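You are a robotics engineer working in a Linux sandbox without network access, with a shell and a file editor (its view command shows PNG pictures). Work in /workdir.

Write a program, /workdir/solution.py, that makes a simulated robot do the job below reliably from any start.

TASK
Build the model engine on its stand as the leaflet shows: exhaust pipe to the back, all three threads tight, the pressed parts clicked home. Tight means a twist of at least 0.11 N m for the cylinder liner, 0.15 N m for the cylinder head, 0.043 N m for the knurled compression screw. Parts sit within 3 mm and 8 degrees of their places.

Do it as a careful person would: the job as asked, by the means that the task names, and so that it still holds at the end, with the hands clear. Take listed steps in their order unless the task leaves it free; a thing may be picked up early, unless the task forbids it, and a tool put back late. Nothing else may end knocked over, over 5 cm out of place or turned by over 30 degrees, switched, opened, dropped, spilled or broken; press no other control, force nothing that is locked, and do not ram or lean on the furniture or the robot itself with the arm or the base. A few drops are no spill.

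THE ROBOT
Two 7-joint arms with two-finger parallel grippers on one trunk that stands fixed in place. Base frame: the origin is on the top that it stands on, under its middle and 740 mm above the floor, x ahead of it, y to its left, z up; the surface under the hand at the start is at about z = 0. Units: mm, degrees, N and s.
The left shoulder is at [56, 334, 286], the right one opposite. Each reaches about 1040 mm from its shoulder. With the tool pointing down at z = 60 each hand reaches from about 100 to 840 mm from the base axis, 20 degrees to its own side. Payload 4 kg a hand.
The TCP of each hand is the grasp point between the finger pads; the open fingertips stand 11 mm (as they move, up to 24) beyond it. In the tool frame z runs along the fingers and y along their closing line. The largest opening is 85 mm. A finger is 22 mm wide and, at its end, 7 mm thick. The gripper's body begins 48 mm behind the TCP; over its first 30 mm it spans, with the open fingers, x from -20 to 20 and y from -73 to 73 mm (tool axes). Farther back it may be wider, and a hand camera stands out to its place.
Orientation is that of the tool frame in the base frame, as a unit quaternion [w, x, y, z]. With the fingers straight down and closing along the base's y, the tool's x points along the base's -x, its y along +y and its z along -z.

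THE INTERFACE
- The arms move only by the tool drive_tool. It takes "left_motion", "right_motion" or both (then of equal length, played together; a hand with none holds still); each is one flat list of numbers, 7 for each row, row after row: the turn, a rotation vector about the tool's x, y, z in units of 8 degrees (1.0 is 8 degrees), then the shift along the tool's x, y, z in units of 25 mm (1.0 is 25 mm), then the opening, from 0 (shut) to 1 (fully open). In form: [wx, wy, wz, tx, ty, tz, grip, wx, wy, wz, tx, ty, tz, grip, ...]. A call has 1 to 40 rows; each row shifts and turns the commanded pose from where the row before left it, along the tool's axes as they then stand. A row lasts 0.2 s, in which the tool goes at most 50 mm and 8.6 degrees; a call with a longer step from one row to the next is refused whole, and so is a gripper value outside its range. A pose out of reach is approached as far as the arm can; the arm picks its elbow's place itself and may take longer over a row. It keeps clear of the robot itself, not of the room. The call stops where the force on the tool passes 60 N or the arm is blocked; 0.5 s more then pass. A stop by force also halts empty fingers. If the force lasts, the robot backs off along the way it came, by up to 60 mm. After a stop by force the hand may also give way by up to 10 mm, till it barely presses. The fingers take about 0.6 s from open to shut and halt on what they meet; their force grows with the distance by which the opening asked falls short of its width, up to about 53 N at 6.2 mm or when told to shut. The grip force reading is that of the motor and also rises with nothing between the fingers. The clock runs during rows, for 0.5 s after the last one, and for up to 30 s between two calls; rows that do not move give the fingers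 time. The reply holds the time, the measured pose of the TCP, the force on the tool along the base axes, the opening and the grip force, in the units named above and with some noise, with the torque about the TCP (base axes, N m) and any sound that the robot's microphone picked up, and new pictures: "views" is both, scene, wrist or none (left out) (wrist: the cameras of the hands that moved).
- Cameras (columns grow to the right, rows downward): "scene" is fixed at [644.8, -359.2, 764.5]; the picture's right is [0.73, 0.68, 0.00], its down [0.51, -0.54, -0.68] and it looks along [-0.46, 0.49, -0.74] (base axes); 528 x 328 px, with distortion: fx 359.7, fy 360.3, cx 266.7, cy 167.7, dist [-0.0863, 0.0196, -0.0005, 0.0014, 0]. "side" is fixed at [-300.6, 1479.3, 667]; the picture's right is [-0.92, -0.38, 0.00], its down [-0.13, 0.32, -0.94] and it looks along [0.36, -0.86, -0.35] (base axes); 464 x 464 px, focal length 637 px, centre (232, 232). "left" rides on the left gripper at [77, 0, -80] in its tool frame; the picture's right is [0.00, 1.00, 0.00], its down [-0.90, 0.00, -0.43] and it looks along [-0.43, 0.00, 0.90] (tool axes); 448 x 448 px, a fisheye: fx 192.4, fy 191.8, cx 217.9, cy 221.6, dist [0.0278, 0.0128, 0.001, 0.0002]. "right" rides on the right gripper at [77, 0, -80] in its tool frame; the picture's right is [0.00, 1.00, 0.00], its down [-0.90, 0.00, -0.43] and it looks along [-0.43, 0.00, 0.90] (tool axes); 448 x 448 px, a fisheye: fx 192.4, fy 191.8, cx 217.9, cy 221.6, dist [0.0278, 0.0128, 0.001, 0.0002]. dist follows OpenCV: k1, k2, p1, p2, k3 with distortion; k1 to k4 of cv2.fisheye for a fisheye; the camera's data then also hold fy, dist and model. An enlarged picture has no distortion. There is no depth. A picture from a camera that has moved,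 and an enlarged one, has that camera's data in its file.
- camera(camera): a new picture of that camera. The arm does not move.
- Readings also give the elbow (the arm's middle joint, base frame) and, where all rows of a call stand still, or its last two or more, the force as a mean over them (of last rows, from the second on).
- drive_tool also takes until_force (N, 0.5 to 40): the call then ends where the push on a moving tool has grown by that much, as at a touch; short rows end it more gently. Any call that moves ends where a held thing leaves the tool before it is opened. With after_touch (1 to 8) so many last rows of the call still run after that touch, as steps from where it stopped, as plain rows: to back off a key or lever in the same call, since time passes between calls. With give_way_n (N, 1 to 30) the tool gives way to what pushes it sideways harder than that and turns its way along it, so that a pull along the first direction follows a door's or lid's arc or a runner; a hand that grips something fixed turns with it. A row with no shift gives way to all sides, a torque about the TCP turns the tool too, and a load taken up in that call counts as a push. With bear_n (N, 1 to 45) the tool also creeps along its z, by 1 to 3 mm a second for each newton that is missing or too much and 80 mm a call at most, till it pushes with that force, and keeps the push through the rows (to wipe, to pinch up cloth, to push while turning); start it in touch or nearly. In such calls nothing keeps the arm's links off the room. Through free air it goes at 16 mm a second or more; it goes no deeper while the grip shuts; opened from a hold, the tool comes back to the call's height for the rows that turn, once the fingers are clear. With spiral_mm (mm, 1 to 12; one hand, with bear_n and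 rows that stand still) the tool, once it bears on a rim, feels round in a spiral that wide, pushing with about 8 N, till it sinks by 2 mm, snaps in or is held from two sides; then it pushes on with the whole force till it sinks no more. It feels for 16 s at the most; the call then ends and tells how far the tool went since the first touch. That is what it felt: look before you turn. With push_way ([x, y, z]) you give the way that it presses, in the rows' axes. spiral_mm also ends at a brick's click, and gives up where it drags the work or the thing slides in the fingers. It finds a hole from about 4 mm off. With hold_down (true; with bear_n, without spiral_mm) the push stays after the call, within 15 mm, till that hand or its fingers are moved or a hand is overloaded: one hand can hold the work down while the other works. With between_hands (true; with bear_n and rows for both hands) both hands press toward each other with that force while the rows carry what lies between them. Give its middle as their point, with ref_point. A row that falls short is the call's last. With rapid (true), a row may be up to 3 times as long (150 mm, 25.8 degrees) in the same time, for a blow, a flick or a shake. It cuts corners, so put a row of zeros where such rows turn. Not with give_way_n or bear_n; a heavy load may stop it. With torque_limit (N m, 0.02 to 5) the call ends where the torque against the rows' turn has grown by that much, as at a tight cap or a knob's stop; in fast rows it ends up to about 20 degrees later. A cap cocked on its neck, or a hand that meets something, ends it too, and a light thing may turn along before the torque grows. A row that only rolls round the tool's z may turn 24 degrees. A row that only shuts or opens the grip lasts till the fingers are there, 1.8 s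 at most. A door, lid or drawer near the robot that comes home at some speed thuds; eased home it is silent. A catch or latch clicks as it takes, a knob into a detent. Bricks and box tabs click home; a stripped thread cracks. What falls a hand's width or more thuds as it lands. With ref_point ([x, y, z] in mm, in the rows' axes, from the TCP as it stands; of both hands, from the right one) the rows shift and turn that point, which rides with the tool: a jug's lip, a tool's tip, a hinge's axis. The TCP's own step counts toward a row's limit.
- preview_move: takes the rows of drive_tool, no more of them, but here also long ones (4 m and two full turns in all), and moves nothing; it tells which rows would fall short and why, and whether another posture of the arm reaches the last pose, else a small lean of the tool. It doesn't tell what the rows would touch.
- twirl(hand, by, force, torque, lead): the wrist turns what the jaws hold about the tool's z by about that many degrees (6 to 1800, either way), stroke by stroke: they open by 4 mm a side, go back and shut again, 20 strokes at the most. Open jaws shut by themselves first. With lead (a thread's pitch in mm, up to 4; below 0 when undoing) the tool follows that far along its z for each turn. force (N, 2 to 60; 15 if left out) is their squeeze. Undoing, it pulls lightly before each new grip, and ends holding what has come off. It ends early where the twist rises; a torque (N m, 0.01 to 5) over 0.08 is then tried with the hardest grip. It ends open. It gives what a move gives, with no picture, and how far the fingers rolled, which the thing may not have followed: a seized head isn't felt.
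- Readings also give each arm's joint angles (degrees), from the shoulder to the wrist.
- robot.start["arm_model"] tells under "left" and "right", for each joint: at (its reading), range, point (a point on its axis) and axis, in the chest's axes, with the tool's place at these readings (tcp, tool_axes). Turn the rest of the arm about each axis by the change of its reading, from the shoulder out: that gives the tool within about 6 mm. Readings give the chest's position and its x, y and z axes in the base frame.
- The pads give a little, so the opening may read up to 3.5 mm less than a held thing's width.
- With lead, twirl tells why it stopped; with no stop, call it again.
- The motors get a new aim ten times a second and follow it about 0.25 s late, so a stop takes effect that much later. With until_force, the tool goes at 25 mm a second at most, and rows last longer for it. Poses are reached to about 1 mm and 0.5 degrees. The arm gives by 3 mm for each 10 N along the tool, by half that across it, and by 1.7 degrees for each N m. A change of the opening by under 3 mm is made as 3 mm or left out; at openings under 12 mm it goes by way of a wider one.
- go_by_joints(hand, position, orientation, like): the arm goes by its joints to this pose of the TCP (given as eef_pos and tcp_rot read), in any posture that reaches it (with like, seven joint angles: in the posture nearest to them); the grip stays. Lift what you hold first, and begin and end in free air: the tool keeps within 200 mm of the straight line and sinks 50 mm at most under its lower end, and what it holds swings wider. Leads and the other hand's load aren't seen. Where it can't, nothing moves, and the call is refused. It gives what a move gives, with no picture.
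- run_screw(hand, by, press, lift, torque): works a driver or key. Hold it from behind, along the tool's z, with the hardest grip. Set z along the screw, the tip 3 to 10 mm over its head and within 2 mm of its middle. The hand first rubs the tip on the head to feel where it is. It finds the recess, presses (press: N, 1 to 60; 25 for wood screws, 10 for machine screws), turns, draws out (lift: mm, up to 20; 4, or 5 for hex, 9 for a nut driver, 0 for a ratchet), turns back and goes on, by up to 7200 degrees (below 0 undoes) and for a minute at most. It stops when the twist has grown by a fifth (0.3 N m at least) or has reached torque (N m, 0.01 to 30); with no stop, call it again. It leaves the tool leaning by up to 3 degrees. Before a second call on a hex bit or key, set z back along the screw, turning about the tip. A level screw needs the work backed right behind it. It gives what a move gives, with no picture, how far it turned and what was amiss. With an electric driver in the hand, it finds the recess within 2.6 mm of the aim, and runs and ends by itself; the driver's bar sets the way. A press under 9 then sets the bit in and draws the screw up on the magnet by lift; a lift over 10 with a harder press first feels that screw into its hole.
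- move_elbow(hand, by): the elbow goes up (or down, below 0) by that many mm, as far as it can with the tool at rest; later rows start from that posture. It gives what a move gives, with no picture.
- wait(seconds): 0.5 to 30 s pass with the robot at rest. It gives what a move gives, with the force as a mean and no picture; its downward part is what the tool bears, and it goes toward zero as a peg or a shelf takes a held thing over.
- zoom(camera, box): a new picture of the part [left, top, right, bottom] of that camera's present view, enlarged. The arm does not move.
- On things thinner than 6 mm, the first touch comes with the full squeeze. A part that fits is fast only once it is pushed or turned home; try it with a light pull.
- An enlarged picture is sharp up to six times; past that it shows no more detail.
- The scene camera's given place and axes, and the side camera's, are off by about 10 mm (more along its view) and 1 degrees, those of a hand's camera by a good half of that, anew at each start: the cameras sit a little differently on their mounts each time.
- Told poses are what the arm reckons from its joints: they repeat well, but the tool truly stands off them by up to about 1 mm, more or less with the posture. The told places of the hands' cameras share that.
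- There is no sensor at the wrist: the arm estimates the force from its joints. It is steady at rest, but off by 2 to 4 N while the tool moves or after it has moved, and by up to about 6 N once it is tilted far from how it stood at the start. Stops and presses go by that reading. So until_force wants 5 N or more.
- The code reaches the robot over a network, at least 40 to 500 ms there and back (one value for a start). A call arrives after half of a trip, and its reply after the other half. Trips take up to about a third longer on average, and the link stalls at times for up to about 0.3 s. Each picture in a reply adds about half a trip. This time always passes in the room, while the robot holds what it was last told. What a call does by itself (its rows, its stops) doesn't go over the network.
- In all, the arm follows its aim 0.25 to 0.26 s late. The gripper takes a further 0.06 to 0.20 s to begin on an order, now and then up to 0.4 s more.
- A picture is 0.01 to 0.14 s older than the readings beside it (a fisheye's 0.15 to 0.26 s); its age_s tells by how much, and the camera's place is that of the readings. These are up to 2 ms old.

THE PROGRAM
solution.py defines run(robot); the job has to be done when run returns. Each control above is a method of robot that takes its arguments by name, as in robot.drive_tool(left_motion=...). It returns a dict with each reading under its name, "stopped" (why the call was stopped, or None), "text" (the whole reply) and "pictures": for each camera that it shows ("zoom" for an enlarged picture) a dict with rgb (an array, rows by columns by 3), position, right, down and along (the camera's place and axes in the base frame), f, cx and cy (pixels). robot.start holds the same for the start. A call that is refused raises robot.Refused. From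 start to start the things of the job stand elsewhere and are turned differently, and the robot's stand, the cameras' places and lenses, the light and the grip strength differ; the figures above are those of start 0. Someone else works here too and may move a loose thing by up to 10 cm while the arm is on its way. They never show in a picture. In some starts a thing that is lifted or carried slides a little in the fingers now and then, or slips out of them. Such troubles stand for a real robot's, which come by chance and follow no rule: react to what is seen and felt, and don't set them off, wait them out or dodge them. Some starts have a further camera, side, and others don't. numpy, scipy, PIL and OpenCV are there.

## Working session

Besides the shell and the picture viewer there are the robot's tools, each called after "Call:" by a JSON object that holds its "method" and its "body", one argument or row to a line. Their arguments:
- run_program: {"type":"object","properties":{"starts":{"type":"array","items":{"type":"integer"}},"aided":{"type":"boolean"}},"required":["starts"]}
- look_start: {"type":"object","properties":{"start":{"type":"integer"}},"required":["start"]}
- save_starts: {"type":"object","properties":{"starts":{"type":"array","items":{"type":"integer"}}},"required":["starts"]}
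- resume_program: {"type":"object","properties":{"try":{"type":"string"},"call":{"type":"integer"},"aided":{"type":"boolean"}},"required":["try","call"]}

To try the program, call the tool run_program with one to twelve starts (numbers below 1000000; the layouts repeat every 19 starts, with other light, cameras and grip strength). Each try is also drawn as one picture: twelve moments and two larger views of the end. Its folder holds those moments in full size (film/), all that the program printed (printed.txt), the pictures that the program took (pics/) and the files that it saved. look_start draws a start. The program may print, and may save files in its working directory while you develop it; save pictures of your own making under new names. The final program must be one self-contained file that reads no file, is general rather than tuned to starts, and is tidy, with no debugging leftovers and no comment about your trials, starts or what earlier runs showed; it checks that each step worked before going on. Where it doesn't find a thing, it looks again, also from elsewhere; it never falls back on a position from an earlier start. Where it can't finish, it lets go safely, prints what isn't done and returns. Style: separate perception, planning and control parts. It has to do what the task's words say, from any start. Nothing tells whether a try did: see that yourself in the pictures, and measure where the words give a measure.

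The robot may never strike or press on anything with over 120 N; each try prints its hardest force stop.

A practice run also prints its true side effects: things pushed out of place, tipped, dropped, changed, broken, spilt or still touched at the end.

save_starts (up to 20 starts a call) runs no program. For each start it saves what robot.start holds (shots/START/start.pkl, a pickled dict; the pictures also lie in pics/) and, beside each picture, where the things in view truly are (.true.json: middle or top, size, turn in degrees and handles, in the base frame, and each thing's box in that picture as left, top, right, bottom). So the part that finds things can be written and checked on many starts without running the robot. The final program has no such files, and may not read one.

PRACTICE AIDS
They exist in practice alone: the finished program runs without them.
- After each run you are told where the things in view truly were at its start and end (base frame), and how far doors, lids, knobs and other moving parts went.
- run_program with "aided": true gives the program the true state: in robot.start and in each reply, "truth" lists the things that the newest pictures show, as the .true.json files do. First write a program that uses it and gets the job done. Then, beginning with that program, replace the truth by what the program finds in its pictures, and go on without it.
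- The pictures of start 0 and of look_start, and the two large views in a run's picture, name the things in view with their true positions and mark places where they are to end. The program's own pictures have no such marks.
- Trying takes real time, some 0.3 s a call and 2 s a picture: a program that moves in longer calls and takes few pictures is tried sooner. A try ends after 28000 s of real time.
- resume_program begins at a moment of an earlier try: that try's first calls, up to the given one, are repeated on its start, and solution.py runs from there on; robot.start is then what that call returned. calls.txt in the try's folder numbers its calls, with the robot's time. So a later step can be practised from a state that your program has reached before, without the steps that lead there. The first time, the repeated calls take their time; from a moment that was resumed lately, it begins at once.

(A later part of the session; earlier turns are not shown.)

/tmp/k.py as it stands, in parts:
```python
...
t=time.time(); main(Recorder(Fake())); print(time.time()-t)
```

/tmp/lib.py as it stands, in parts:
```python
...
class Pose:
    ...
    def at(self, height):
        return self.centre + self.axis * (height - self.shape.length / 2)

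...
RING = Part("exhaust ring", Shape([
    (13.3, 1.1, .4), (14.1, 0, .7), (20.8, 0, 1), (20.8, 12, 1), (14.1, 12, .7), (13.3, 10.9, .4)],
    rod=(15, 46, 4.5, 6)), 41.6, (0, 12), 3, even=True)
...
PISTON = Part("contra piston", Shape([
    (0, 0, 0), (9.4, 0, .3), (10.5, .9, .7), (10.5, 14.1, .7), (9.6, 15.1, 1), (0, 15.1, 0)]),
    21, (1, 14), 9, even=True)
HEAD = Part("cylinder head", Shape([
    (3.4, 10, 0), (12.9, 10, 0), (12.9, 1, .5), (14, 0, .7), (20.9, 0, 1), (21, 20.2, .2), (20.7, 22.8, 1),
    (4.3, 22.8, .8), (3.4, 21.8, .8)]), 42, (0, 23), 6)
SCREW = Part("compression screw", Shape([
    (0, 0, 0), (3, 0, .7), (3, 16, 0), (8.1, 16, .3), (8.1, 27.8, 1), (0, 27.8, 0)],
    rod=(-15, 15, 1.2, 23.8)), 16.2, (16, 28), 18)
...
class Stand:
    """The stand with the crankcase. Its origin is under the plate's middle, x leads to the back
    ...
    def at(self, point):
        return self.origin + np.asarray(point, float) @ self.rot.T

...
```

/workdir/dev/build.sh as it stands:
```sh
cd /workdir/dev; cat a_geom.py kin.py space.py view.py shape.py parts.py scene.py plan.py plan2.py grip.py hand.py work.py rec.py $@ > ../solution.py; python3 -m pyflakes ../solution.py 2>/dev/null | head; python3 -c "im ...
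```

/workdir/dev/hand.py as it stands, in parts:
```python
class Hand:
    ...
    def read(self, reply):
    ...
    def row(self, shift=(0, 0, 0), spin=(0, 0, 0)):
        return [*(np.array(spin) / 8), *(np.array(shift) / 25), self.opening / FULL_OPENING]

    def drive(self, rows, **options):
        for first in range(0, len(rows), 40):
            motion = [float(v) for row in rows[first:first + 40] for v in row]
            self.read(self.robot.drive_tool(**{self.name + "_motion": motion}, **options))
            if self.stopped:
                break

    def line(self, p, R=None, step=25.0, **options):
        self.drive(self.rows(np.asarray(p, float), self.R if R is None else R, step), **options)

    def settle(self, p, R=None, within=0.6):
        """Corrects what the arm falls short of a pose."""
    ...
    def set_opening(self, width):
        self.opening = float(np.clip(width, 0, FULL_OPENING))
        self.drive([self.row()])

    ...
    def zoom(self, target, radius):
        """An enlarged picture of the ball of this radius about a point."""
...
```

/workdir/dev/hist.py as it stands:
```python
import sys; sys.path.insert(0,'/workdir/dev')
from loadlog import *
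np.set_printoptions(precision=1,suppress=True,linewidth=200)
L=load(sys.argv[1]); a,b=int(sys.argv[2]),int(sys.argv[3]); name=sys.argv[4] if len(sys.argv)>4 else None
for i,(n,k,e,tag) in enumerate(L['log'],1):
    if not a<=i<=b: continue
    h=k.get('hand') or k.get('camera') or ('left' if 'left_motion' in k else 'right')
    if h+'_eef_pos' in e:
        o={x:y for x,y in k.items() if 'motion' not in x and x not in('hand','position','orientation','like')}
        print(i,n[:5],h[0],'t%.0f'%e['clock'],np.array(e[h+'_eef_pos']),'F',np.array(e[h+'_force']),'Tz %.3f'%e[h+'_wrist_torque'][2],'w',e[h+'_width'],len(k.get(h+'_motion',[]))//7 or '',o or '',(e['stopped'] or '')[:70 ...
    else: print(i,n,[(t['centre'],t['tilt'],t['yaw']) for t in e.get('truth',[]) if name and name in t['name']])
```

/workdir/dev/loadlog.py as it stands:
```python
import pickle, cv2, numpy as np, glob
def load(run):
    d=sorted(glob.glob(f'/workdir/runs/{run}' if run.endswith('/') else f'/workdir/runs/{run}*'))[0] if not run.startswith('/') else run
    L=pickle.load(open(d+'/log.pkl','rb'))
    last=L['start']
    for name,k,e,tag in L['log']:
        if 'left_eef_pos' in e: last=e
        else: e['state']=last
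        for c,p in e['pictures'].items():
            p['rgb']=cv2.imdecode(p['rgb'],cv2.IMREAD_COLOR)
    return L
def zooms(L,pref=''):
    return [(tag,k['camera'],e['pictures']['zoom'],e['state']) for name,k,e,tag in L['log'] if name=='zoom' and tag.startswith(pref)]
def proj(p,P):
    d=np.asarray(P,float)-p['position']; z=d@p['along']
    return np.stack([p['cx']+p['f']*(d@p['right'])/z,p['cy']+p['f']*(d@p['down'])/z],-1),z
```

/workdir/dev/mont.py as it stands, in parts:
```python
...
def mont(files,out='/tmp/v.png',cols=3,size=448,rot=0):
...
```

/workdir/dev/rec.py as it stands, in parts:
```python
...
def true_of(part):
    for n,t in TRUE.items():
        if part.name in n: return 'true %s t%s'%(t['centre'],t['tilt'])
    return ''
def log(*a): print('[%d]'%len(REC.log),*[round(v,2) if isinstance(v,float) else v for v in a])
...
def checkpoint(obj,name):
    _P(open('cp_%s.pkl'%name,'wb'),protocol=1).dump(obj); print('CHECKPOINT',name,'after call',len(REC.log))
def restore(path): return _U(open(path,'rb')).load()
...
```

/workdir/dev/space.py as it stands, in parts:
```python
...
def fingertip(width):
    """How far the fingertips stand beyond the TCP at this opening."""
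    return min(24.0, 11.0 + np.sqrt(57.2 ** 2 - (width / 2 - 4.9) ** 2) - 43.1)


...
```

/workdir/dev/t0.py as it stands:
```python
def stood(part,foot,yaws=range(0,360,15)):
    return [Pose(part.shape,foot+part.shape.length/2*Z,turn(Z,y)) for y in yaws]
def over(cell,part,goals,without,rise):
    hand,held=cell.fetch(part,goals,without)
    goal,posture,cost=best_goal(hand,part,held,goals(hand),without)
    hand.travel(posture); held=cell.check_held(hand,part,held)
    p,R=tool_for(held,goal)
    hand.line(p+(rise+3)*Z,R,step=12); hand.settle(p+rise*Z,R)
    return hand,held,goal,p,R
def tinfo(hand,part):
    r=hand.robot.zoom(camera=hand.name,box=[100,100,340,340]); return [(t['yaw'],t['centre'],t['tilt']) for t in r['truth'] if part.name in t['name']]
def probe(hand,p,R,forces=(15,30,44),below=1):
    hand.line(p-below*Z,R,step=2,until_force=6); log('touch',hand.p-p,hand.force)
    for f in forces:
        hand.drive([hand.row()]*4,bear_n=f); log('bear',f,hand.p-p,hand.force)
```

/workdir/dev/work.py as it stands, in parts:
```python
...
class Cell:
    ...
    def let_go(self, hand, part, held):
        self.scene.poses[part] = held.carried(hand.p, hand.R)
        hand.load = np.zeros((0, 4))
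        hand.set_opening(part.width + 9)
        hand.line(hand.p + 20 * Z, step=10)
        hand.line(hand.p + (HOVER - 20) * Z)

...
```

```bash
cd /workdir; head -3 runs/016_start9/calls.txt | cut -c1-150; tail -2 runs/016_start9/calls.txt | cut -c1-150; cd dev; cat >> t0.py <<'E'
def press(cell,hand,top,R,forces):
    hand.set_opening(0); p=top+fingertip(0)*Z
    hand.line(p+6*Z,R,step=15); hand.settle(p+6*Z,R)
    probe(hand,p,R,forces,6); hand.line(p+60*Z)
E
cat > t2.py <<'E'
def main(robot):
    cell,hand,held,goal,p,R=restore('/workdir/runs/016_start9/cp_piston.pkl'); part=PISTON
    base=lambda h: h.stand.at(Stand.BORE-6*Z)
    probe(hand,p,R,(10,),3); cell.let_go(hand,part,held)
    press(cell,hand,cell.scene.poses[part].at(15.1),R,(30,45)); log(tinfo(hand,part))
    part=HEAD; goals=lambda h: stood(part,base(h)+44*Z)
    hand,held,goal,p,R=over(cell,part,goals,(part,),20)
    probe(hand,p,R,(8,)); hand.load=np.zeros((0,4))
    checkpoint((cell,hand,held,goal,p,R),'head'); robot.verbose=True
    for tq in (0.2,0.2,0.3,0.4,0.55):
        hand.read(robot.twirl(hand=hand.name,by=1800,force=20,torque=tq,lead=1.0)); log(tq,hand.p-p,hand.force,tinfo(hand,part),tinfo(hand,RING))
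    robot.verbose=False
    hand.opening=hand.width; cell.let_go(hand,part,held)
    top=cell.scene.poses[HEAD].at(22.8)[2]-base(hand)[2]
    part=SCREW; goals=lambda h: stood(part,base(h)+(top-5)*Z)
    hand,held,goal,p,R=over(cell,part,goals,(part,),10)
    probe(hand,p,R,(5,),8); log(top,tinfo(hand,part))
    checkpoint((cell,hand,held,goal,p,R),'screw')
E
sh build.sh t0.py t2.py
```

```text
1 3.5 s go_by_joints
2 7.2 s go_by_joints
3 9.1 s go_by_joints
174 486.5 s zoom
175 486.7 s zoom
```

Call:
{"method": "resume_program", "body": {
  "try": "016_start9",
  "call": 167,
  "aided": true
}}

```text
start 9: the program ran to its end; ended at 730 s after 85 calls; force stops 0; side effects: diesel screw is still touched; picture: runs/017_start9/film.png
truly, at the start (base frame, mm): exhaust ring middle [265.0, 287.0, 21.0], turned -55.0 degrees; finned jacket middle [418.0, 182.0, 26.0], turned -147.0 degrees; fuel tank middle [431.0, -112.0, 45.0], turned 164.0 degrees; cylinder liner middle [176.0, -14.0, 23.0], turned 161.0 degrees; contra piston middle [370.0, 280.0, 23.0], turned -90.0 degrees; cylinder head middle [262.0, -350.0, 12.0], turned 45.0 degrees; knurled compression screw middle [375.0, -270.0, 29.0], turned -90.0 degrees; intake venturi middle [424.0, 107.0, 23.0], turned -170.0 degrees; air filter middle [420.0, 8.0, 27.0], turned 91.0 degrees; tank cap middle [291.0, -147.0, 22.0], turned 91.0 degrees; model engine leaflet middle [596.0, 51.0, 133.0], turned -87.0 degrees; engine crankcase middle [275.0, 10.0, 59.0], turned -90.0 degrees; engine board middle [315.0, 10.0, 15.0], turned -90.0 degrees; club t-shirt middle [444.0, -465.0, 35.0], its own corners (two of the hem, then the upper outer ends) [[363.0, -461.0, 2.0], [439.0, -442.0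, 1.0], [460.0, -563.0, 1.0], [383.0, -392.0, 3.0]], the middle of its top edge [535.0, -518.0, 2.0], 17% lying open
truly, at the end (base frame, mm): exhaust ring middle [287.0, 12.0, 93.0], turned -104.0 degrees; finned jacket middle [275.0, 15.0, 110.0], turned -161.0 degrees; fuel tank middle [431.0, -112.0, 45.0], turned 164.0 degrees; cylinder liner middle [275.0, 15.0, 103.0], turned -62.0 degrees; contra piston middle [275.0, 15.0, 129.0], turned -102.0 degrees; cylinder head middle [275.0, 15.0, 133.0], turned 33.0 degrees; knurled compression screw middle [275.0, 15.0, 153.0], turned -119.0 degrees; intake venturi middle [424.0, 107.0, 23.0], turned -170.0 degrees; air filter middle [420.0, 8.0, 27.0], turned 91.0 degrees; tank cap middle [291.0, -147.0, 22.0], turned 91.0 degrees; engine crankcase middle [275.0, 10.0, 59.0], turned -90.0 degrees; engine board middle [315.0, 10.0, 15.0], turned -90.0 degrees; model engine leaflet middle [596.0, 51.0, 133.0], turned -87.0 degrees
, [275.0, 15.0, 129.0], 0)]
[22] measured cylinder head left 3 [ 262.24 -350.34   11.26] tilt 0.9 fit 0.71 true [262.0, -350.0, 12.0] t0
[25] hover cylinder head [ 0.23 -0.04  0.01] fit 0.64
[31] gripped cylinder head 42.2 31.4 [0.8 1.6 1.5]
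[33] in hand cylinder head [-0.33 -0.49  0.04] [-0.13 -0.93  0.  ] fit 0.73
[35] in hand cylinder head [-0.24  0.21  0.51] [ 0.07  1.51 -0.01] fit 0.72
   > 40 drive_tool stopped in row 11 (left hand): the force on the tool changed by as much as was asked; the commanded pose now lies on the row's line, as far along as the tool got
[40] touch [0.19 0.13 3.35] [ 1.1  1.2 -0.3]
[41] bear 8 [0.19 0.03 3.35] [-0.2  3.3  8.6]
CHECKPOINT head after call 41
   > 42 twirl fingers rolled: 940.0 | strokes: 6
[44] 0.2 [-0.31  0.63  1.25] [ 1.4 -0.5 -0.9] [(-160.0, [275.0, 15.0, 133.0], 0)] [(-104.0, [287.0, 12.0, 93.0], 0)]
   > 45 twirl fingers rolled: 143.0 | strokes: 3 | stopped: the twist at the wrist rose to the torque asked for
[47] 0.2 [-0.11  0.83  1.05] [ 0.4 -0.1  0.7] [(51.0, [275.0, 15.0, 133.0], 0)] [(-103.0, [287.0, 12.0, 93.0], 0)]
   > 48 twirl fingers rolled: 13.0 | strokes: 2 | stopped: the twist at the wrist rose to the torque asked for
[50] 0.3 [0.09 0.73 1.15] [-0.4  0.  -0.4] [(50.0, [275.0, 15.0, 133.0], 0)] [(-103.0, [287.0, 12.0, 93.0], 0)]
   > 51 twirl fingers rolled: 2.0 | strokes: 2 | stopped: the twist at the wrist rose to the torque asked for
[53] 0.4 [0.49 0.43 1.15] [-0.4  0.3  1.4] [(43.0, [275.0, 15.0, 133.0], 0)] [(-101.0, [287.0, 13.0, 93.0], 0)]
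   > 54 twirl fingers rolled: 2.0 | strokes: 2 | stopped: the twist at the wrist rose to the torque asked for
[56] 0.55 [0.59 0.03 0.85] [ 1.8 -0.7  0. ] [(33.0, [275.0, 15.0, 133.0], 0)] [(-104.0, [287.0, 12.0, 93.0], 0)]
[69] measured compression screw right 3 [ 374.52 -269.9    30.52] tilt 0.9 fit 0.58 true [375.0, -270.0, 29.0] t0
[71] hover compression screw [-1.08  0.11  0.  ] fit 0.63
[75] gripped compression screw 16.3 33.0 [-0.5  0.4 -0.3]
[77] in hand compression screw [-0.47 -0.29 -0.1 ] [-0.35 -0.34 -0.  ] fit 0.69
[79] in hand compression screw [-0.09  0.04  0.11] [-0.14  0.1  -0.  ] fit 0.68
   > 83 drive_tool stopped in row 8 (right hand): the force on the tool changed by as much as was asked; the commanded pose now lies on the row's line, as far along as the tool got
[83] touch [ 0.84 -0.16 -0.46] [-0.1  0.   1.5]
[84] bear 5 [ 0.94 -0.06 -0.46] [ 0. -1.  4.]
[85] 67.65 [(-119.0, [275.0, 15.0, 153.0], 0)]
CHECKPOINT screw after call 85
```

```bash
cd /workdir/dev; head -8 ../runs/017_start9/printed.txt | cut -c1-200; python3 hist.py 017 1 47 ring | grep zoom; python3 hist.py 016 28 89 ring | grep zoom | grep -v '\[\]'; python3 - <<'E'
from devlib import *
L=load('017'); print(L['log'][41][2]['text'][-700:])
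z=zooms(L); mont([p['rgb'] for t,h,p,e in z[:1]+z[6:8]+z[-2:]],cols=5,size=320)
E
```

```text
   > 1 drive_tool stopped in row 7 (left hand): the force on the tool changed by as much as was asked; the commanded pose now lies on the row's line, as far along as the tool got
[1] touch [ 0.06  0.03 -1.77] [ 2.  -0.8  2.5]
[2] bear 10 [-0.04  0.03 -1.87] [ 2.2 -0.1 10.4]
   > 12 drive_tool stopped in row 5 (left hand): the force on the tool changed by as much as was asked; the commanded pose now lies on the row's line, as far along as the tool got
[12] touch [-0.2  -0.17  1.2 ] [1.5 0.1 1. ]
   > 13 drive_tool heard: snap
[13] bear 30 [-0.2  -0.17 -0.5 ] [-2.5  4.4 31.1]
[14] bear 45 [-0.3  -0.17 -0.6 ] [-4.6  7.3 45.8]
16 zoom [([287.0, 12.0, 93.0], 0, -104.0)]
18 zoom [([287.0, 12.0, 93.0], 0, -104.0)]
20 zoom [([287.0, 12.0, 93.0], 0, -104.0)]
22 zoom [([287.0, 12.0, 93.0], 0, -104.0)]
25 zoom [([287.0, 12.0, 93.0], 0, -104.0)]
33 zoom [([287.0, 12.0, 93.0], 0, -104.0)]
35 zoom [([287.0, 12.0, 93.0], 0, -104.0)]
43 zoom [([287.0, 12.0, 93.0], 0, -104.0)]
44 zoom [([287.0, 12.0, 93.0], 0, -104.0)]
46 zoom [([287.0, 12.0, 93.0], 0, -103.0)]
47 zoom [([287.0, 12.0, 93.0], 0, -103.0)]
30 zoom [([287.0, 14.0, 93.0], 0, -91.0)]
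35 zoom [([287.0, 14.0, 93.0], 0, -91.0)]
37 zoom [([287.0, 14.0, 93.0], 0, -91.0)]
39 zoom [([287.0, 14.0, 93.0], 0, -91.0)]
41 zoom [([287.0, 14.0, 93.0], 0, -91.0)]
46 zoom [([287.0, 14.0, 93.0], 0, -91.0)]
49 zoom [([287.0, 14.0, 93.0], 0, -91.0)]
60 zoom [([287.0, 14.0, 93.0], 0, -91.0)]
63 zoom [([287.0, 14.0, 93.0], 0, -91.0)]
65 zoom [([287.0, 14.0, 93.0], 0, -91.0)]
67 zoom [([287.0, 14.0, 93.0], 0, -91.0)]
69 zoom [([287.0, 14.0, 93.0], 0, -91.0)]
74 zoom [([287.0, 14.0, 93.0], 0, -91.0)]
76 zoom [([287.0, 14.0, 93.0], 0, -91.0)]
88 zoom [([287.0, 14.0, 93.0], 0, -91.0)]
89 zoom [([287.0, 14.0, 93.0], 0, -91.0)]
e: [1.4, -0.5, -0.9]
left_mean force: [1.5, -0.39, -0.85]
left_wrist_torque: [0.31, 0.24, 0.11]
left_width: 63.2
left_grasp_force: 0.0
left_joint angles: [9.5, 47.2, -77.6, 110.1, 50.9, 68.3, 173.0]
left_elbow: [361.8, 289.8, 575.9]
right_eef_pos: [279.3, -328.9, 722.6]
right_tcp_rot: [-0.161, 0.839, -0.334, 0.399]
right_force: [-1.4, 0.0, 0.7]
right_mean force: [-1.56, -0.04, 0.65]
right_wrist_torque: [0.14, 0.21, -0.14]
right_width: 50.7
right_grasp_force: 0.1
right_joint angles: [-0.8, -28.0, 0.3, 62.1, -0.9, 94.9, -42.8]
right_elbow: [-137.1, -333.0, 657.0]
chest position: [-0.0, -0.0, 285.9]
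chest axes: [[1.0, 0.0, 0.0], [0.0, 1.0, 0.0], [0.0, 0.0, 1.0]]
fingers rolled: 940.0
strokes: 6
```

View /tmp/v.png

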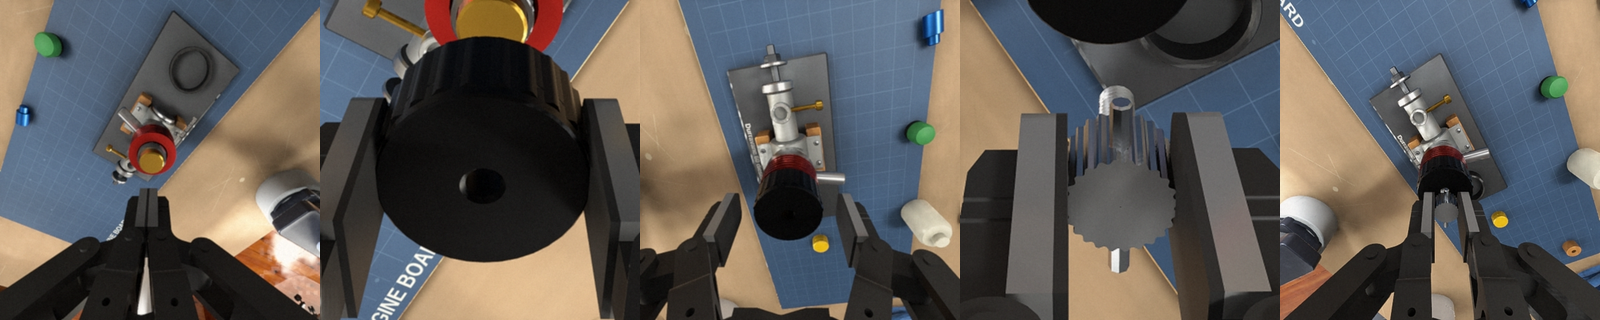

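```bash
cd /workdir/dev; python3 - <<'E'
from devlib import *
L=load('017'); print([k for k in L['log'][12][2] if not k.startswith(('left','right'))], L['log'][12][2].get('heard')); print([k for k in L['log'][44][2] if not k.startswith(('left','right'))])
E
cat > t2.py <<'E'
def main(robot):
    cell,hand,held,goal,p,R=restore('/workdir/runs/016_start9/cp_piston.pkl'); part=PISTON
    def show(s):
        r=robot.zoom(camera=hand.name,box=[100,100,340,340]); log(s,r.get('clock'),[(t['name'][-6:],t['yaw'],t['centre'][2]) for t in r['truth'] if t['name'][-4:] in('ring','cket','iner','ston')])
    show('start'); probe(hand,p,R,(10,),3); show('in'); cell.let_go(hand,part,held); show('let go')
    top=cell.scene.poses[part].at(15.1)
    hand.set_opening(0); p=top+fingertip(0)*Z; show('shut')
    hand.line(p+6*Z,R,step=15); hand.settle(p+6*Z,R); show('above')
    hand.line(p-6*Z,R,step=2,until_force=6); show('touch')
    for f in (10,15,20,25,30,45):
        hand.drive([hand.row()]*4,bear_n=f); show('bear %d %s'%(f,hand.p-p))
    hand.line(p+60*Z); show('up')
E
sh build.sh t0.py t2.py
```

```text
['stopped', 'text', 'clock', 'chest position', 'chest axes', 'heard', 'truth', 'pictures'] snap
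['stopped', 'text', 'clock', 'chest position', 'chest axes', 'fingers rolled', 'strokes', 'truth', 'pictures']
```

Call:
{"method": "resume_program", "body": {
  "try": "016_start9",
  "call": 167,
  "aided": true
}}

```text
start 9: the program ran to its end; ended at 502 s after 28 calls; force stops 0; side effects: none; picture: runs/018_start9/film.png
truly, at the start (base frame, mm): exhaust ring middle [265.0, 287.0, 21.0], turned -55.0 degrees; finned jacket middle [418.0, 182.0, 26.0], turned -147.0 degrees; fuel tank middle [431.0, -112.0, 45.0], turned 164.0 degrees; cylinder liner middle [176.0, -14.0, 23.0], turned 161.0 degrees; contra piston middle [370.0, 280.0, 23.0], turned -90.0 degrees; cylinder head middle [262.0, -350.0, 12.0], turned 45.0 degrees; knurled compression screw middle [375.0, -270.0, 29.0], turned -90.0 degrees; intake venturi middle [424.0, 107.0, 23.0], turned -170.0 degrees; air filter middle [420.0, 8.0, 27.0], turned 91.0 degrees; tank cap middle [291.0, -147.0, 22.0], turned 91.0 degrees; model engine leaflet middle [596.0, 51.0, 133.0], turned -87.0 degrees; engine crankcase middle [275.0, 10.0, 59.0], turned -90.0 degrees; engine board middle [315.0, 10.0, 15.0], turned -90.0 degrees; club t-shirt middle [444.0, -465.0, 35.0], its own corners (two of the hem, then the upper outer ends) [[363.0, -461.0, 2.0], [439.0, -442.0, 1.0], [460.0, -563.0, 1.0], [383.0, -392.0, 3.0]], the middle of its top edge [535.0, -518.0, 2.0], 17% lying open
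truly, at the end (base frame, mm): exhaust ring middle [287.0, 14.0, 93.0], turned -91.0 degrees; finned jacket middle [275.0, 15.0, 110.0], turned -147.0 degrees; fuel tank middle [431.0, -112.0, 45.0], turned 164.0 degrees; cylinder liner middle [275.0, 15.0, 103.0], turned -62.0 degrees; contra piston middle [275.0, 15.0, 129.0], turned -103.0 degrees; cylinder head middle [262.0, -350.0, 12.0], turned 45.0 degrees; knurled compression screw middle [375.0, -270.0, 29.0], turned -90.0 degrees; intake venturi middle [424.0, 107.0, 23.0], turned -170.0 degrees; air filter middle [420.0, 8.0, 27.0], turned 91.0 degrees; tank cap middle [291.0, -147.0, 22.0], turned 91.0 degrees; engine crankcase middle [275.0, 10.0, 59.0], turned -90.0 degrees; engine board middle [315.0, 10.0, 15.0], turned -90.0 degrees; model engine leaflet middle [596.0, 51.0, 133.0], turned -87.0 degrees
[1] start None [('t ring', -91.0, 93.0), ('jacket', -147.0, 110.0), (' liner', -62.0, 103.0), ('piston', -103.0, 142.0)]
[2] touch [ 0.16  0.13 -2.07] [ 2.5 -0.3  4.7]
[3] bear 10 [ 0.16  0.03 -2.17] [ 1.  -0.6  8.5]
[4] in None [('t ring', -91.0, 93.0), ('jacket', -147.0, 110.0), (' liner', -62.0, 103.0), ('piston', -103.0, 130.0)]
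[8] let go None [('t ring', -91.0, 93.0), ('jacket', -147.0, 110.0), (' liner', -62.0, 103.0), ('piston', -102.0, 130.0)]
[10] shut None [('t ring', -91.0, 93.0), ('jacket', -147.0, 110.0), (' liner', -62.0, 103.0), ('piston', -102.0, 130.0)]
[12] above None [('t ring', -91.0, 93.0), ('jacket', -147.0, 110.0), (' liner', -62.0, 103.0), ('piston', -102.0, 130.0)]
   > 13 drive_tool stopped in row 6 (left hand): the force on the tool changed by as much as was asked; the commanded pose now lies on the row's line, as far along as the tool got
[14] touch None [('t ring', -91.0, 93.0), ('jacket', -147.0, 110.0), (' liner', -62.0, 103.0), ('piston', -102.0, 130.0)]
[16] bear 10 [ 1.25 -1.53  1.19] None [('t ring', -91.0, 93.0), ('jacket', -147.0, 110.0), (' liner', -62.0, 103.0), ('piston', -103.0, 130.0)]
[18] bear 15 [ 0.95 -1.63  0.09] None [('t ring', -91.0, 93.0), ('jacket', -147.0, 110.0), (' liner', -62.0, 103.0), ('piston', -103.0, 129.0)]
[20] bear 20 [ 1.05 -1.73 -0.11] None [('t ring', -91.0, 93.0), ('jacket', -147.0, 110.0), (' liner', -62.0, 103.0), ('piston', -103.0, 129.0)]
   > 21 drive_tool heard: snap
[22] bear 25 [ 0.75 -1.53 -0.31] None [('t ring', -91.0, 93.0), ('jacket', -147.0, 110.0), (' liner', -62.0, 103.0), ('piston', -103.0, 128.0)]
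[24] bear 30 [ 0.75 -1.53 -0.31] None [('t ring', -91.0, 93.0), ('jacket', -147.0, 110.0), (' liner', -62.0, 103.0), ('piston', -103.0, 128.0)]
[26] bear 45 [ 0.65 -1.43 -0.61] None [('t ring', -91.0, 93.0), ('jacket', -147.0, 110.0), (' liner', -62.0, 103.0), ('piston', -103.0, 128.0)]
[28] up None [('t ring', -91.0, 93.0), ('jacket', -147.0, 110.0), (' liner', -62.0, 103.0), ('piston', -103.0, 129.0)]
```

```bash
cd /workdir/dev; tail -1 ../runs/017_start9/calls.txt; cat > t2.py <<'E'
def main(robot):
    cell,hand,held,goal,p,R=restore('/workdir/runs/017_start9/cp_screw.pkl'); part=SCREW; hand.load=np.zeros((0,4)); robot.verbose=True
    log(hand.q)
    for by in (90,180,360,360,360,360):
        hand.read(robot.twirl(hand=hand.name,by=by,force=15,torque=0.075,lead=1.0)); log(by,hand.p-p,hand.force,hand.width,hand.q[6],tinfo(hand,part),true_of(PISTON))
E
sh build.sh t0.py t2.py
```

```text
252 729.8 s zoom
```

Call:
{"method": "resume_program", "body": {
  "try": "017_start9",
  "call": 252,
  "aided": true
}}

```text
start 9: the program ran to its end; ended at 889 s after 12 calls; force stops 0; side effects: none; picture: runs/019_start9/film.png
truly, at the start (base frame, mm): exhaust ring middle [265.0, 287.0, 21.0], turned -55.0 degrees; finned jacket middle [418.0, 182.0, 26.0], turned -147.0 degrees; fuel tank middle [431.0, -112.0, 45.0], turned 164.0 degrees; cylinder liner middle [176.0, -14.0, 23.0], turned 161.0 degrees; contra piston middle [370.0, 280.0, 23.0], turned -90.0 degrees; cylinder head middle [262.0, -350.0, 12.0], turned 45.0 degrees; knurled compression screw middle [375.0, -270.0, 29.0], turned -90.0 degrees; intake venturi middle [424.0, 107.0, 23.0], turned -170.0 degrees; air filter middle [420.0, 8.0, 27.0], turned 91.0 degrees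; tank cap middle [291.0, -147.0, 22.0], turned 91.0 degrees; model engine leaflet middle [596.0, 51.0, 133.0], turned -87.0 degrees; engine crankcase middle [275.0, 10.0, 59.0], turned -90.0 degrees; engine board middle [315.0, 10.0, 15.0], turned -90.0 degrees; club t-shirt middle [444.0, -465.0, 35.0], its own corners (two of the hem, then the upper outer ends) [[363.0, -461.0, 2.0], [439.0, -442.0, 1.0], [460.0, -563.0, 1.0], [383.0, -392.0, 3.0]], the middle of its top edge [535.0, -518.0, 2.0], 17% lying open
truly, at the end (base frame, mm): exhaust ring middle [287.0, 12.0, 93.0], turned -104.0 degrees; finned jacket middle [275.0, 15.0, 110.0], turned -161.0 degrees; fuel tank middle [431.0, -112.0, 45.0], turned 164.0 degrees; cylinder liner middle [275.0, 15.0, 103.0], turned -62.0 degrees; contra piston middle [275.0, 15.0, 129.0], turned -102.0 degrees; cylinder head middle [275.0, 15.0, 133.0], turned 33.0 degrees; knurled compression screw middle [275.0, 15.0, 153.0], turned 121.0 degrees; intake venturi middle [424.0, 107.0, 23.0], turned -170.0 degrees; air filter middle [420.0, 8.0, 27.0], turned 91.0 degrees; tank cap middle [291.0, -147.0, 22.0], turned 91.0 degrees; engine crankcase middle [275.0, 10.0, 59.0], turned -90.0 degrees; engine board middle [315.0, 10.0, 15.0], turned -90.0 degrees; model engine leaflet middle [596.0, 51.0, 133.0], turned -87.0 degrees
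[0] [ 57.3  21.3  -0.1 105.   -0.7  53.5   3. ]
   > 1 twirl fingers rolled: 90.0 | strokes: 2
[2] 90 [ 0.34 -1.56 -1.56] [ 1.2  2.  -2. ] 25.2 -82.2 [(150.0, [275.0, 15.0, 153.0], 0)] true [275.0, 15.0, 129.0] t0
   > 3 twirl fingers rolled: 180.0 | strokes: 3
[4] 180 [-0.26 -0.76 -1.66] [ 0.5 -0.2 -2.1] 25.2 -77.7 [(123.0, [275.0, 15.0, 153.0], 0)] true [275.0, 15.0, 129.0] t0
   > 5 twirl fingers rolled: 360.0 | strokes: 4
[6] 360 [ 0.34 -1.46 -2.06] [ 0.1  1.4 -1.5] 25.2 -78.0 [(121.0, [275.0, 15.0, 153.0], 0)] true [275.0, 15.0, 129.0] t0
   > 7 twirl fingers rolled: 360.0 | strokes: 4
[8] 360 [-0.46 -1.56 -2.26] [-0.6  0.5 -1.2] 25.2 -77.3 [(121.0, [275.0, 15.0, 153.0], 0)] true [275.0, 15.0, 129.0] t0
   > 9 twirl fingers rolled: 360.0 | strokes: 4
[10] 360 [-0.06 -1.86 -2.66] [-0.7 -0.3 -2.4] 25.2 -77.5 [(121.0, [275.0, 15.0, 153.0], 0)] true [275.0, 15.0, 129.0] t0
   > 11 twirl fingers rolled: 360.0 | strokes: 4
[12] 360 [ 0.24 -1.86 -2.96] [ 0.5 -1.6 -1.8] 25.2 -77.2 [(121.0, [275.0, 15.0, 153.0], 0)] true [275.0, 15.0, 129.0] t0
```

```bash
cd /workdir/dev; cat > t2.py <<'E'
def main(robot):
    cell,hand,held,goal,p,R=restore('/workdir/runs/017_start9/cp_screw.pkl'); part=SCREW; hand.load=np.zeros((0,4))
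    def spin(deg,rate,lead=0,**o):
        n=int(np.ceil(abs(deg)/rate)); q=hand.q[6]; hand.drive([hand.row([0,0,lead*deg/360/n],[0,0,deg/n])]*n,**o); return q-hand.q[6]
    for k in range(8):
        a=spin(180 if k else 90,8,0.8,torque_limit=0.08); log(k,'turned',a,hand.p-p,hand.force,hand.torque,hand.grasp_force,(hand.stopped or '')[:90],tinfo(hand,part))
        if hand.stopped and k>0: break
        hand.set_opening(40); spin(-180,24); hand.set_opening(16.2-3)
    checkpoint((cell,hand,held,goal,p,R),'screw2'); robot.verbose=True
    for tq in (0.08,0.08,0.12,0.16,0.2,0.3,0.45):
        a=spin(20,1,0.8,torque_limit=tq); log(tq,'turned',a,hand.torque,tinfo(hand,part))
        hand.set_opening(22); hand.set_opening(16.2-(3 if tq<0.16 else 7))
E
sh build.sh t0.py t2.py
```

```text
(no output)
```

Call:
{"method": "resume_program", "body": {
  "try": "017_start9",
  "call": 252,
  "aided": true
}}

```text
start 9: the program ran to its end; ended at 795 s after 35 calls; force stops 0; side effects: diesel screw is still touched; picture: runs/020_start9/film.png
truly, at the start (base frame, mm): exhaust ring middle [265.0, 287.0, 21.0], turned -55.0 degrees; finned jacket middle [418.0, 182.0, 26.0], turned -147.0 degrees; fuel tank middle [431.0, -112.0, 45.0], turned 164.0 degrees; cylinder liner middle [176.0, -14.0, 23.0], turned 161.0 degrees; contra piston middle [370.0, 280.0, 23.0], turned -90.0 degrees; cylinder head middle [262.0, -350.0, 12.0], turned 45.0 degrees; knurled compression screw middle [375.0, -270.0, 29.0], turned -90.0 degrees; intake venturi middle [424.0, 107.0, 23.0], turned -170.0 degrees; air filter middle [420.0, 8.0, 27.0], turned 91.0 degrees; tank cap middle [291.0, -147.0, 22.0], turned 91.0 degrees; model engine leaflet middle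 [596.0, 51.0, 133.0], turned -87.0 degrees; engine crankcase middle [275.0, 10.0, 59.0], turned -90.0 degrees; engine board middle [315.0, 10.0, 15.0], turned -90.0 degrees; club t-shirt middle [444.0, -465.0, 35.0], its own corners (two of the hem, then the upper outer ends) [[363.0, -461.0, 2.0], [439.0, -442.0, 1.0], [460.0, -563.0, 1.0], [383.0, -392.0, 3.0]], the middle of its top edge [535.0, -518.0, 2.0], 17% lying open
truly, at the end (base frame, mm): exhaust ring middle [287.0, 12.0, 93.0], turned -104.0 degrees; finned jacket middle [275.0, 15.0, 110.0], turned -161.0 degrees; fuel tank middle [431.0, -112.0, 45.0], turned 164.0 degrees; cylinder liner middle [275.0, 15.0, 103.0], turned -62.0 degrees; cylinder head middle [275.0, 15.0, 133.0], turned 33.0 degrees; knurled compression screw middle [275.0, 15.0, 152.0], turned -139.0 degrees; intake venturi middle [424.0, 107.0, 23.0], turned -170.0 degrees; air filter middle [420.0, 8.0, 27.0], turned 91.0 degrees; tank cap middle [291.0, -147.0, 22.0], turned 91.0 degrees; engine crankcase middle [275.0, 10.0, 59.0], turned -90.0 degrees; engine board middle [315.0, 10.0, 15.0], turned -90.0 degrees; model engine leaflet middle [596.0, 51.0, 133.0], turned -87.0 degrees
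[2] 0 turned 81.5 [ 1.24 -1.96 -0.56] [-0.2 -4.7  3.5] [ 0.1  -0.04 -0.08] 32.8  [(151.0, [275.0, 15.0, 153.0], 0)]
   > 6 drive_tool stopped in row 22 (right hand): the torque grew by the amount asked; the commanded pose is now the measured one
[7] 1 turned 131.2 [ 0.74 -1.26 -2.26] [-1.2 -0.8 -3.2] [-0.06 -0.18 -0.08] 18.4 stopped in row 22 (right hand): the torque grew by the amount asked; the commanded pose is [(-8.0, [275.0, 15.0, 152.0], 0)]
CHECKPOINT screw2 after call 7
   > 8 drive_tool stopped in row 12 (right hand): the torque grew by the amount asked; the commanded pose is now the measured one
[9] 0.08 turned 7.9 [-0.33  0.24  0.  ] [(-18.0, [275.0, 15.0, 152.0], 0)]
   > 10 drive_tool 
   > 11 drive_tool 
   > 12 drive_tool 
[13] 0.08 turned 16.5 [-0.03  0.35 -0.02] [(-38.0, [275.0, 15.0, 152.0], 0)]
   > 14 drive_tool 
   > 15 drive_tool 
   > 16 drive_tool 
[17] 0.12 turned 16.4 [ 0.06  0.   -0.04] [(-58.0, [275.0, 15.0, 152.0], 0)]
   > 18 drive_tool 
   > 19 drive_tool 
   > 20 drive_tool 
[21] 0.16 turned 17.6 [-0.15  0.12 -0.01] [(-78.0, [275.0, 15.0, 152.0], 0)]
   > 22 drive_tool 
   > 23 drive_tool 
   > 24 drive_tool 
[25] 0.2 turned 16.0 [ 0.23 -0.13 -0.11] [(-98.0, [275.0, 15.0, 152.0], 0)]
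   > 26 drive_tool 
   > 27 drive_tool 
   > 28 drive_tool 
[29] 0.3 turned 4.9 [-0.03 -0.2   0.01] [(-119.0, [275.0, 15.0, 152.0], 0)]
   > 30 drive_tool 
   > 31 drive_tool 
   > 32 drive_tool 
[33] 0.45 turned -3.8 [-0.02  0.02 -0.03] [(-138.0, [275.0, 15.0, 152.0], 0)]
   > 34 drive_tool 
   > 35 drive_tool
```

```bash
cd /workdir; ls; ls dev; wc -l dev/*.py; cat dev/build.sh
```

```text
dev
pics
runs
shots
solution.py
start0
a_geom.py
base0.py
build.sh
devlib.py
fits.pkl
grip.py
hand.py
hist.py
kin.py
loadlog.py
m_parts.py
m_stand.py
m_stand2.py
mont.py
mounts_cam.pkl
mounts_tool.pkl
off.py
parts.py
plan.py
plan2.py
rec.py
scene.py
shape.py
shapes0.py
shapes1.py
shapes1a.py
simple.py
space.py
t0.py
t1.py
t2.py
t_cal.py
t_collect.py
t_fit.py
t_over.py
t_show.py
view.py
work.py
    64 dev/a_geom.py
    51 dev/base0.py
    27 dev/devlib.py
   185 dev/grip.py
   138 dev/hand.py
    11 dev/hist.py
    76 dev/kin.py
    16 dev/loadlog.py
    56 dev/m_parts.py
    30 dev/m_stand.py
    45 dev/m_stand2.py
    14 dev/mont.py
    34 dev/off.py
   113 dev/parts.py
   112 dev/plan.py
    27 dev/plan2.py
    66 dev/rec.py
    49 dev/scene.py
   197 dev/shape.py
    12 dev/shapes0.py
     0 dev/shapes1.py
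     0 dev/shapes1a.py
    53 dev/simple.py
    76 dev/space.py
    19 dev/t0.py
    24 dev/t1.py
    12 dev/t2.py
     9 dev/t_cal.py
    51 dev/t_collect.py
    18 dev/t_fit.py
    12 dev/t_over.py
    14 dev/t_show.py
   145 dev/view.py
   210 dev/work.py
  1966 total
cd /workdir/dev; cat a_geom.py kin.py space.py view.py shape.py parts.py scene.py plan.py plan2.py grip.py hand.py work.py rec.py $@ > ../solution.py; python3 -m pyflakes ../solution.py 2>/dev/null | head; python3 -c "import ast;ast.parse(open('../solution.py').read())"
```

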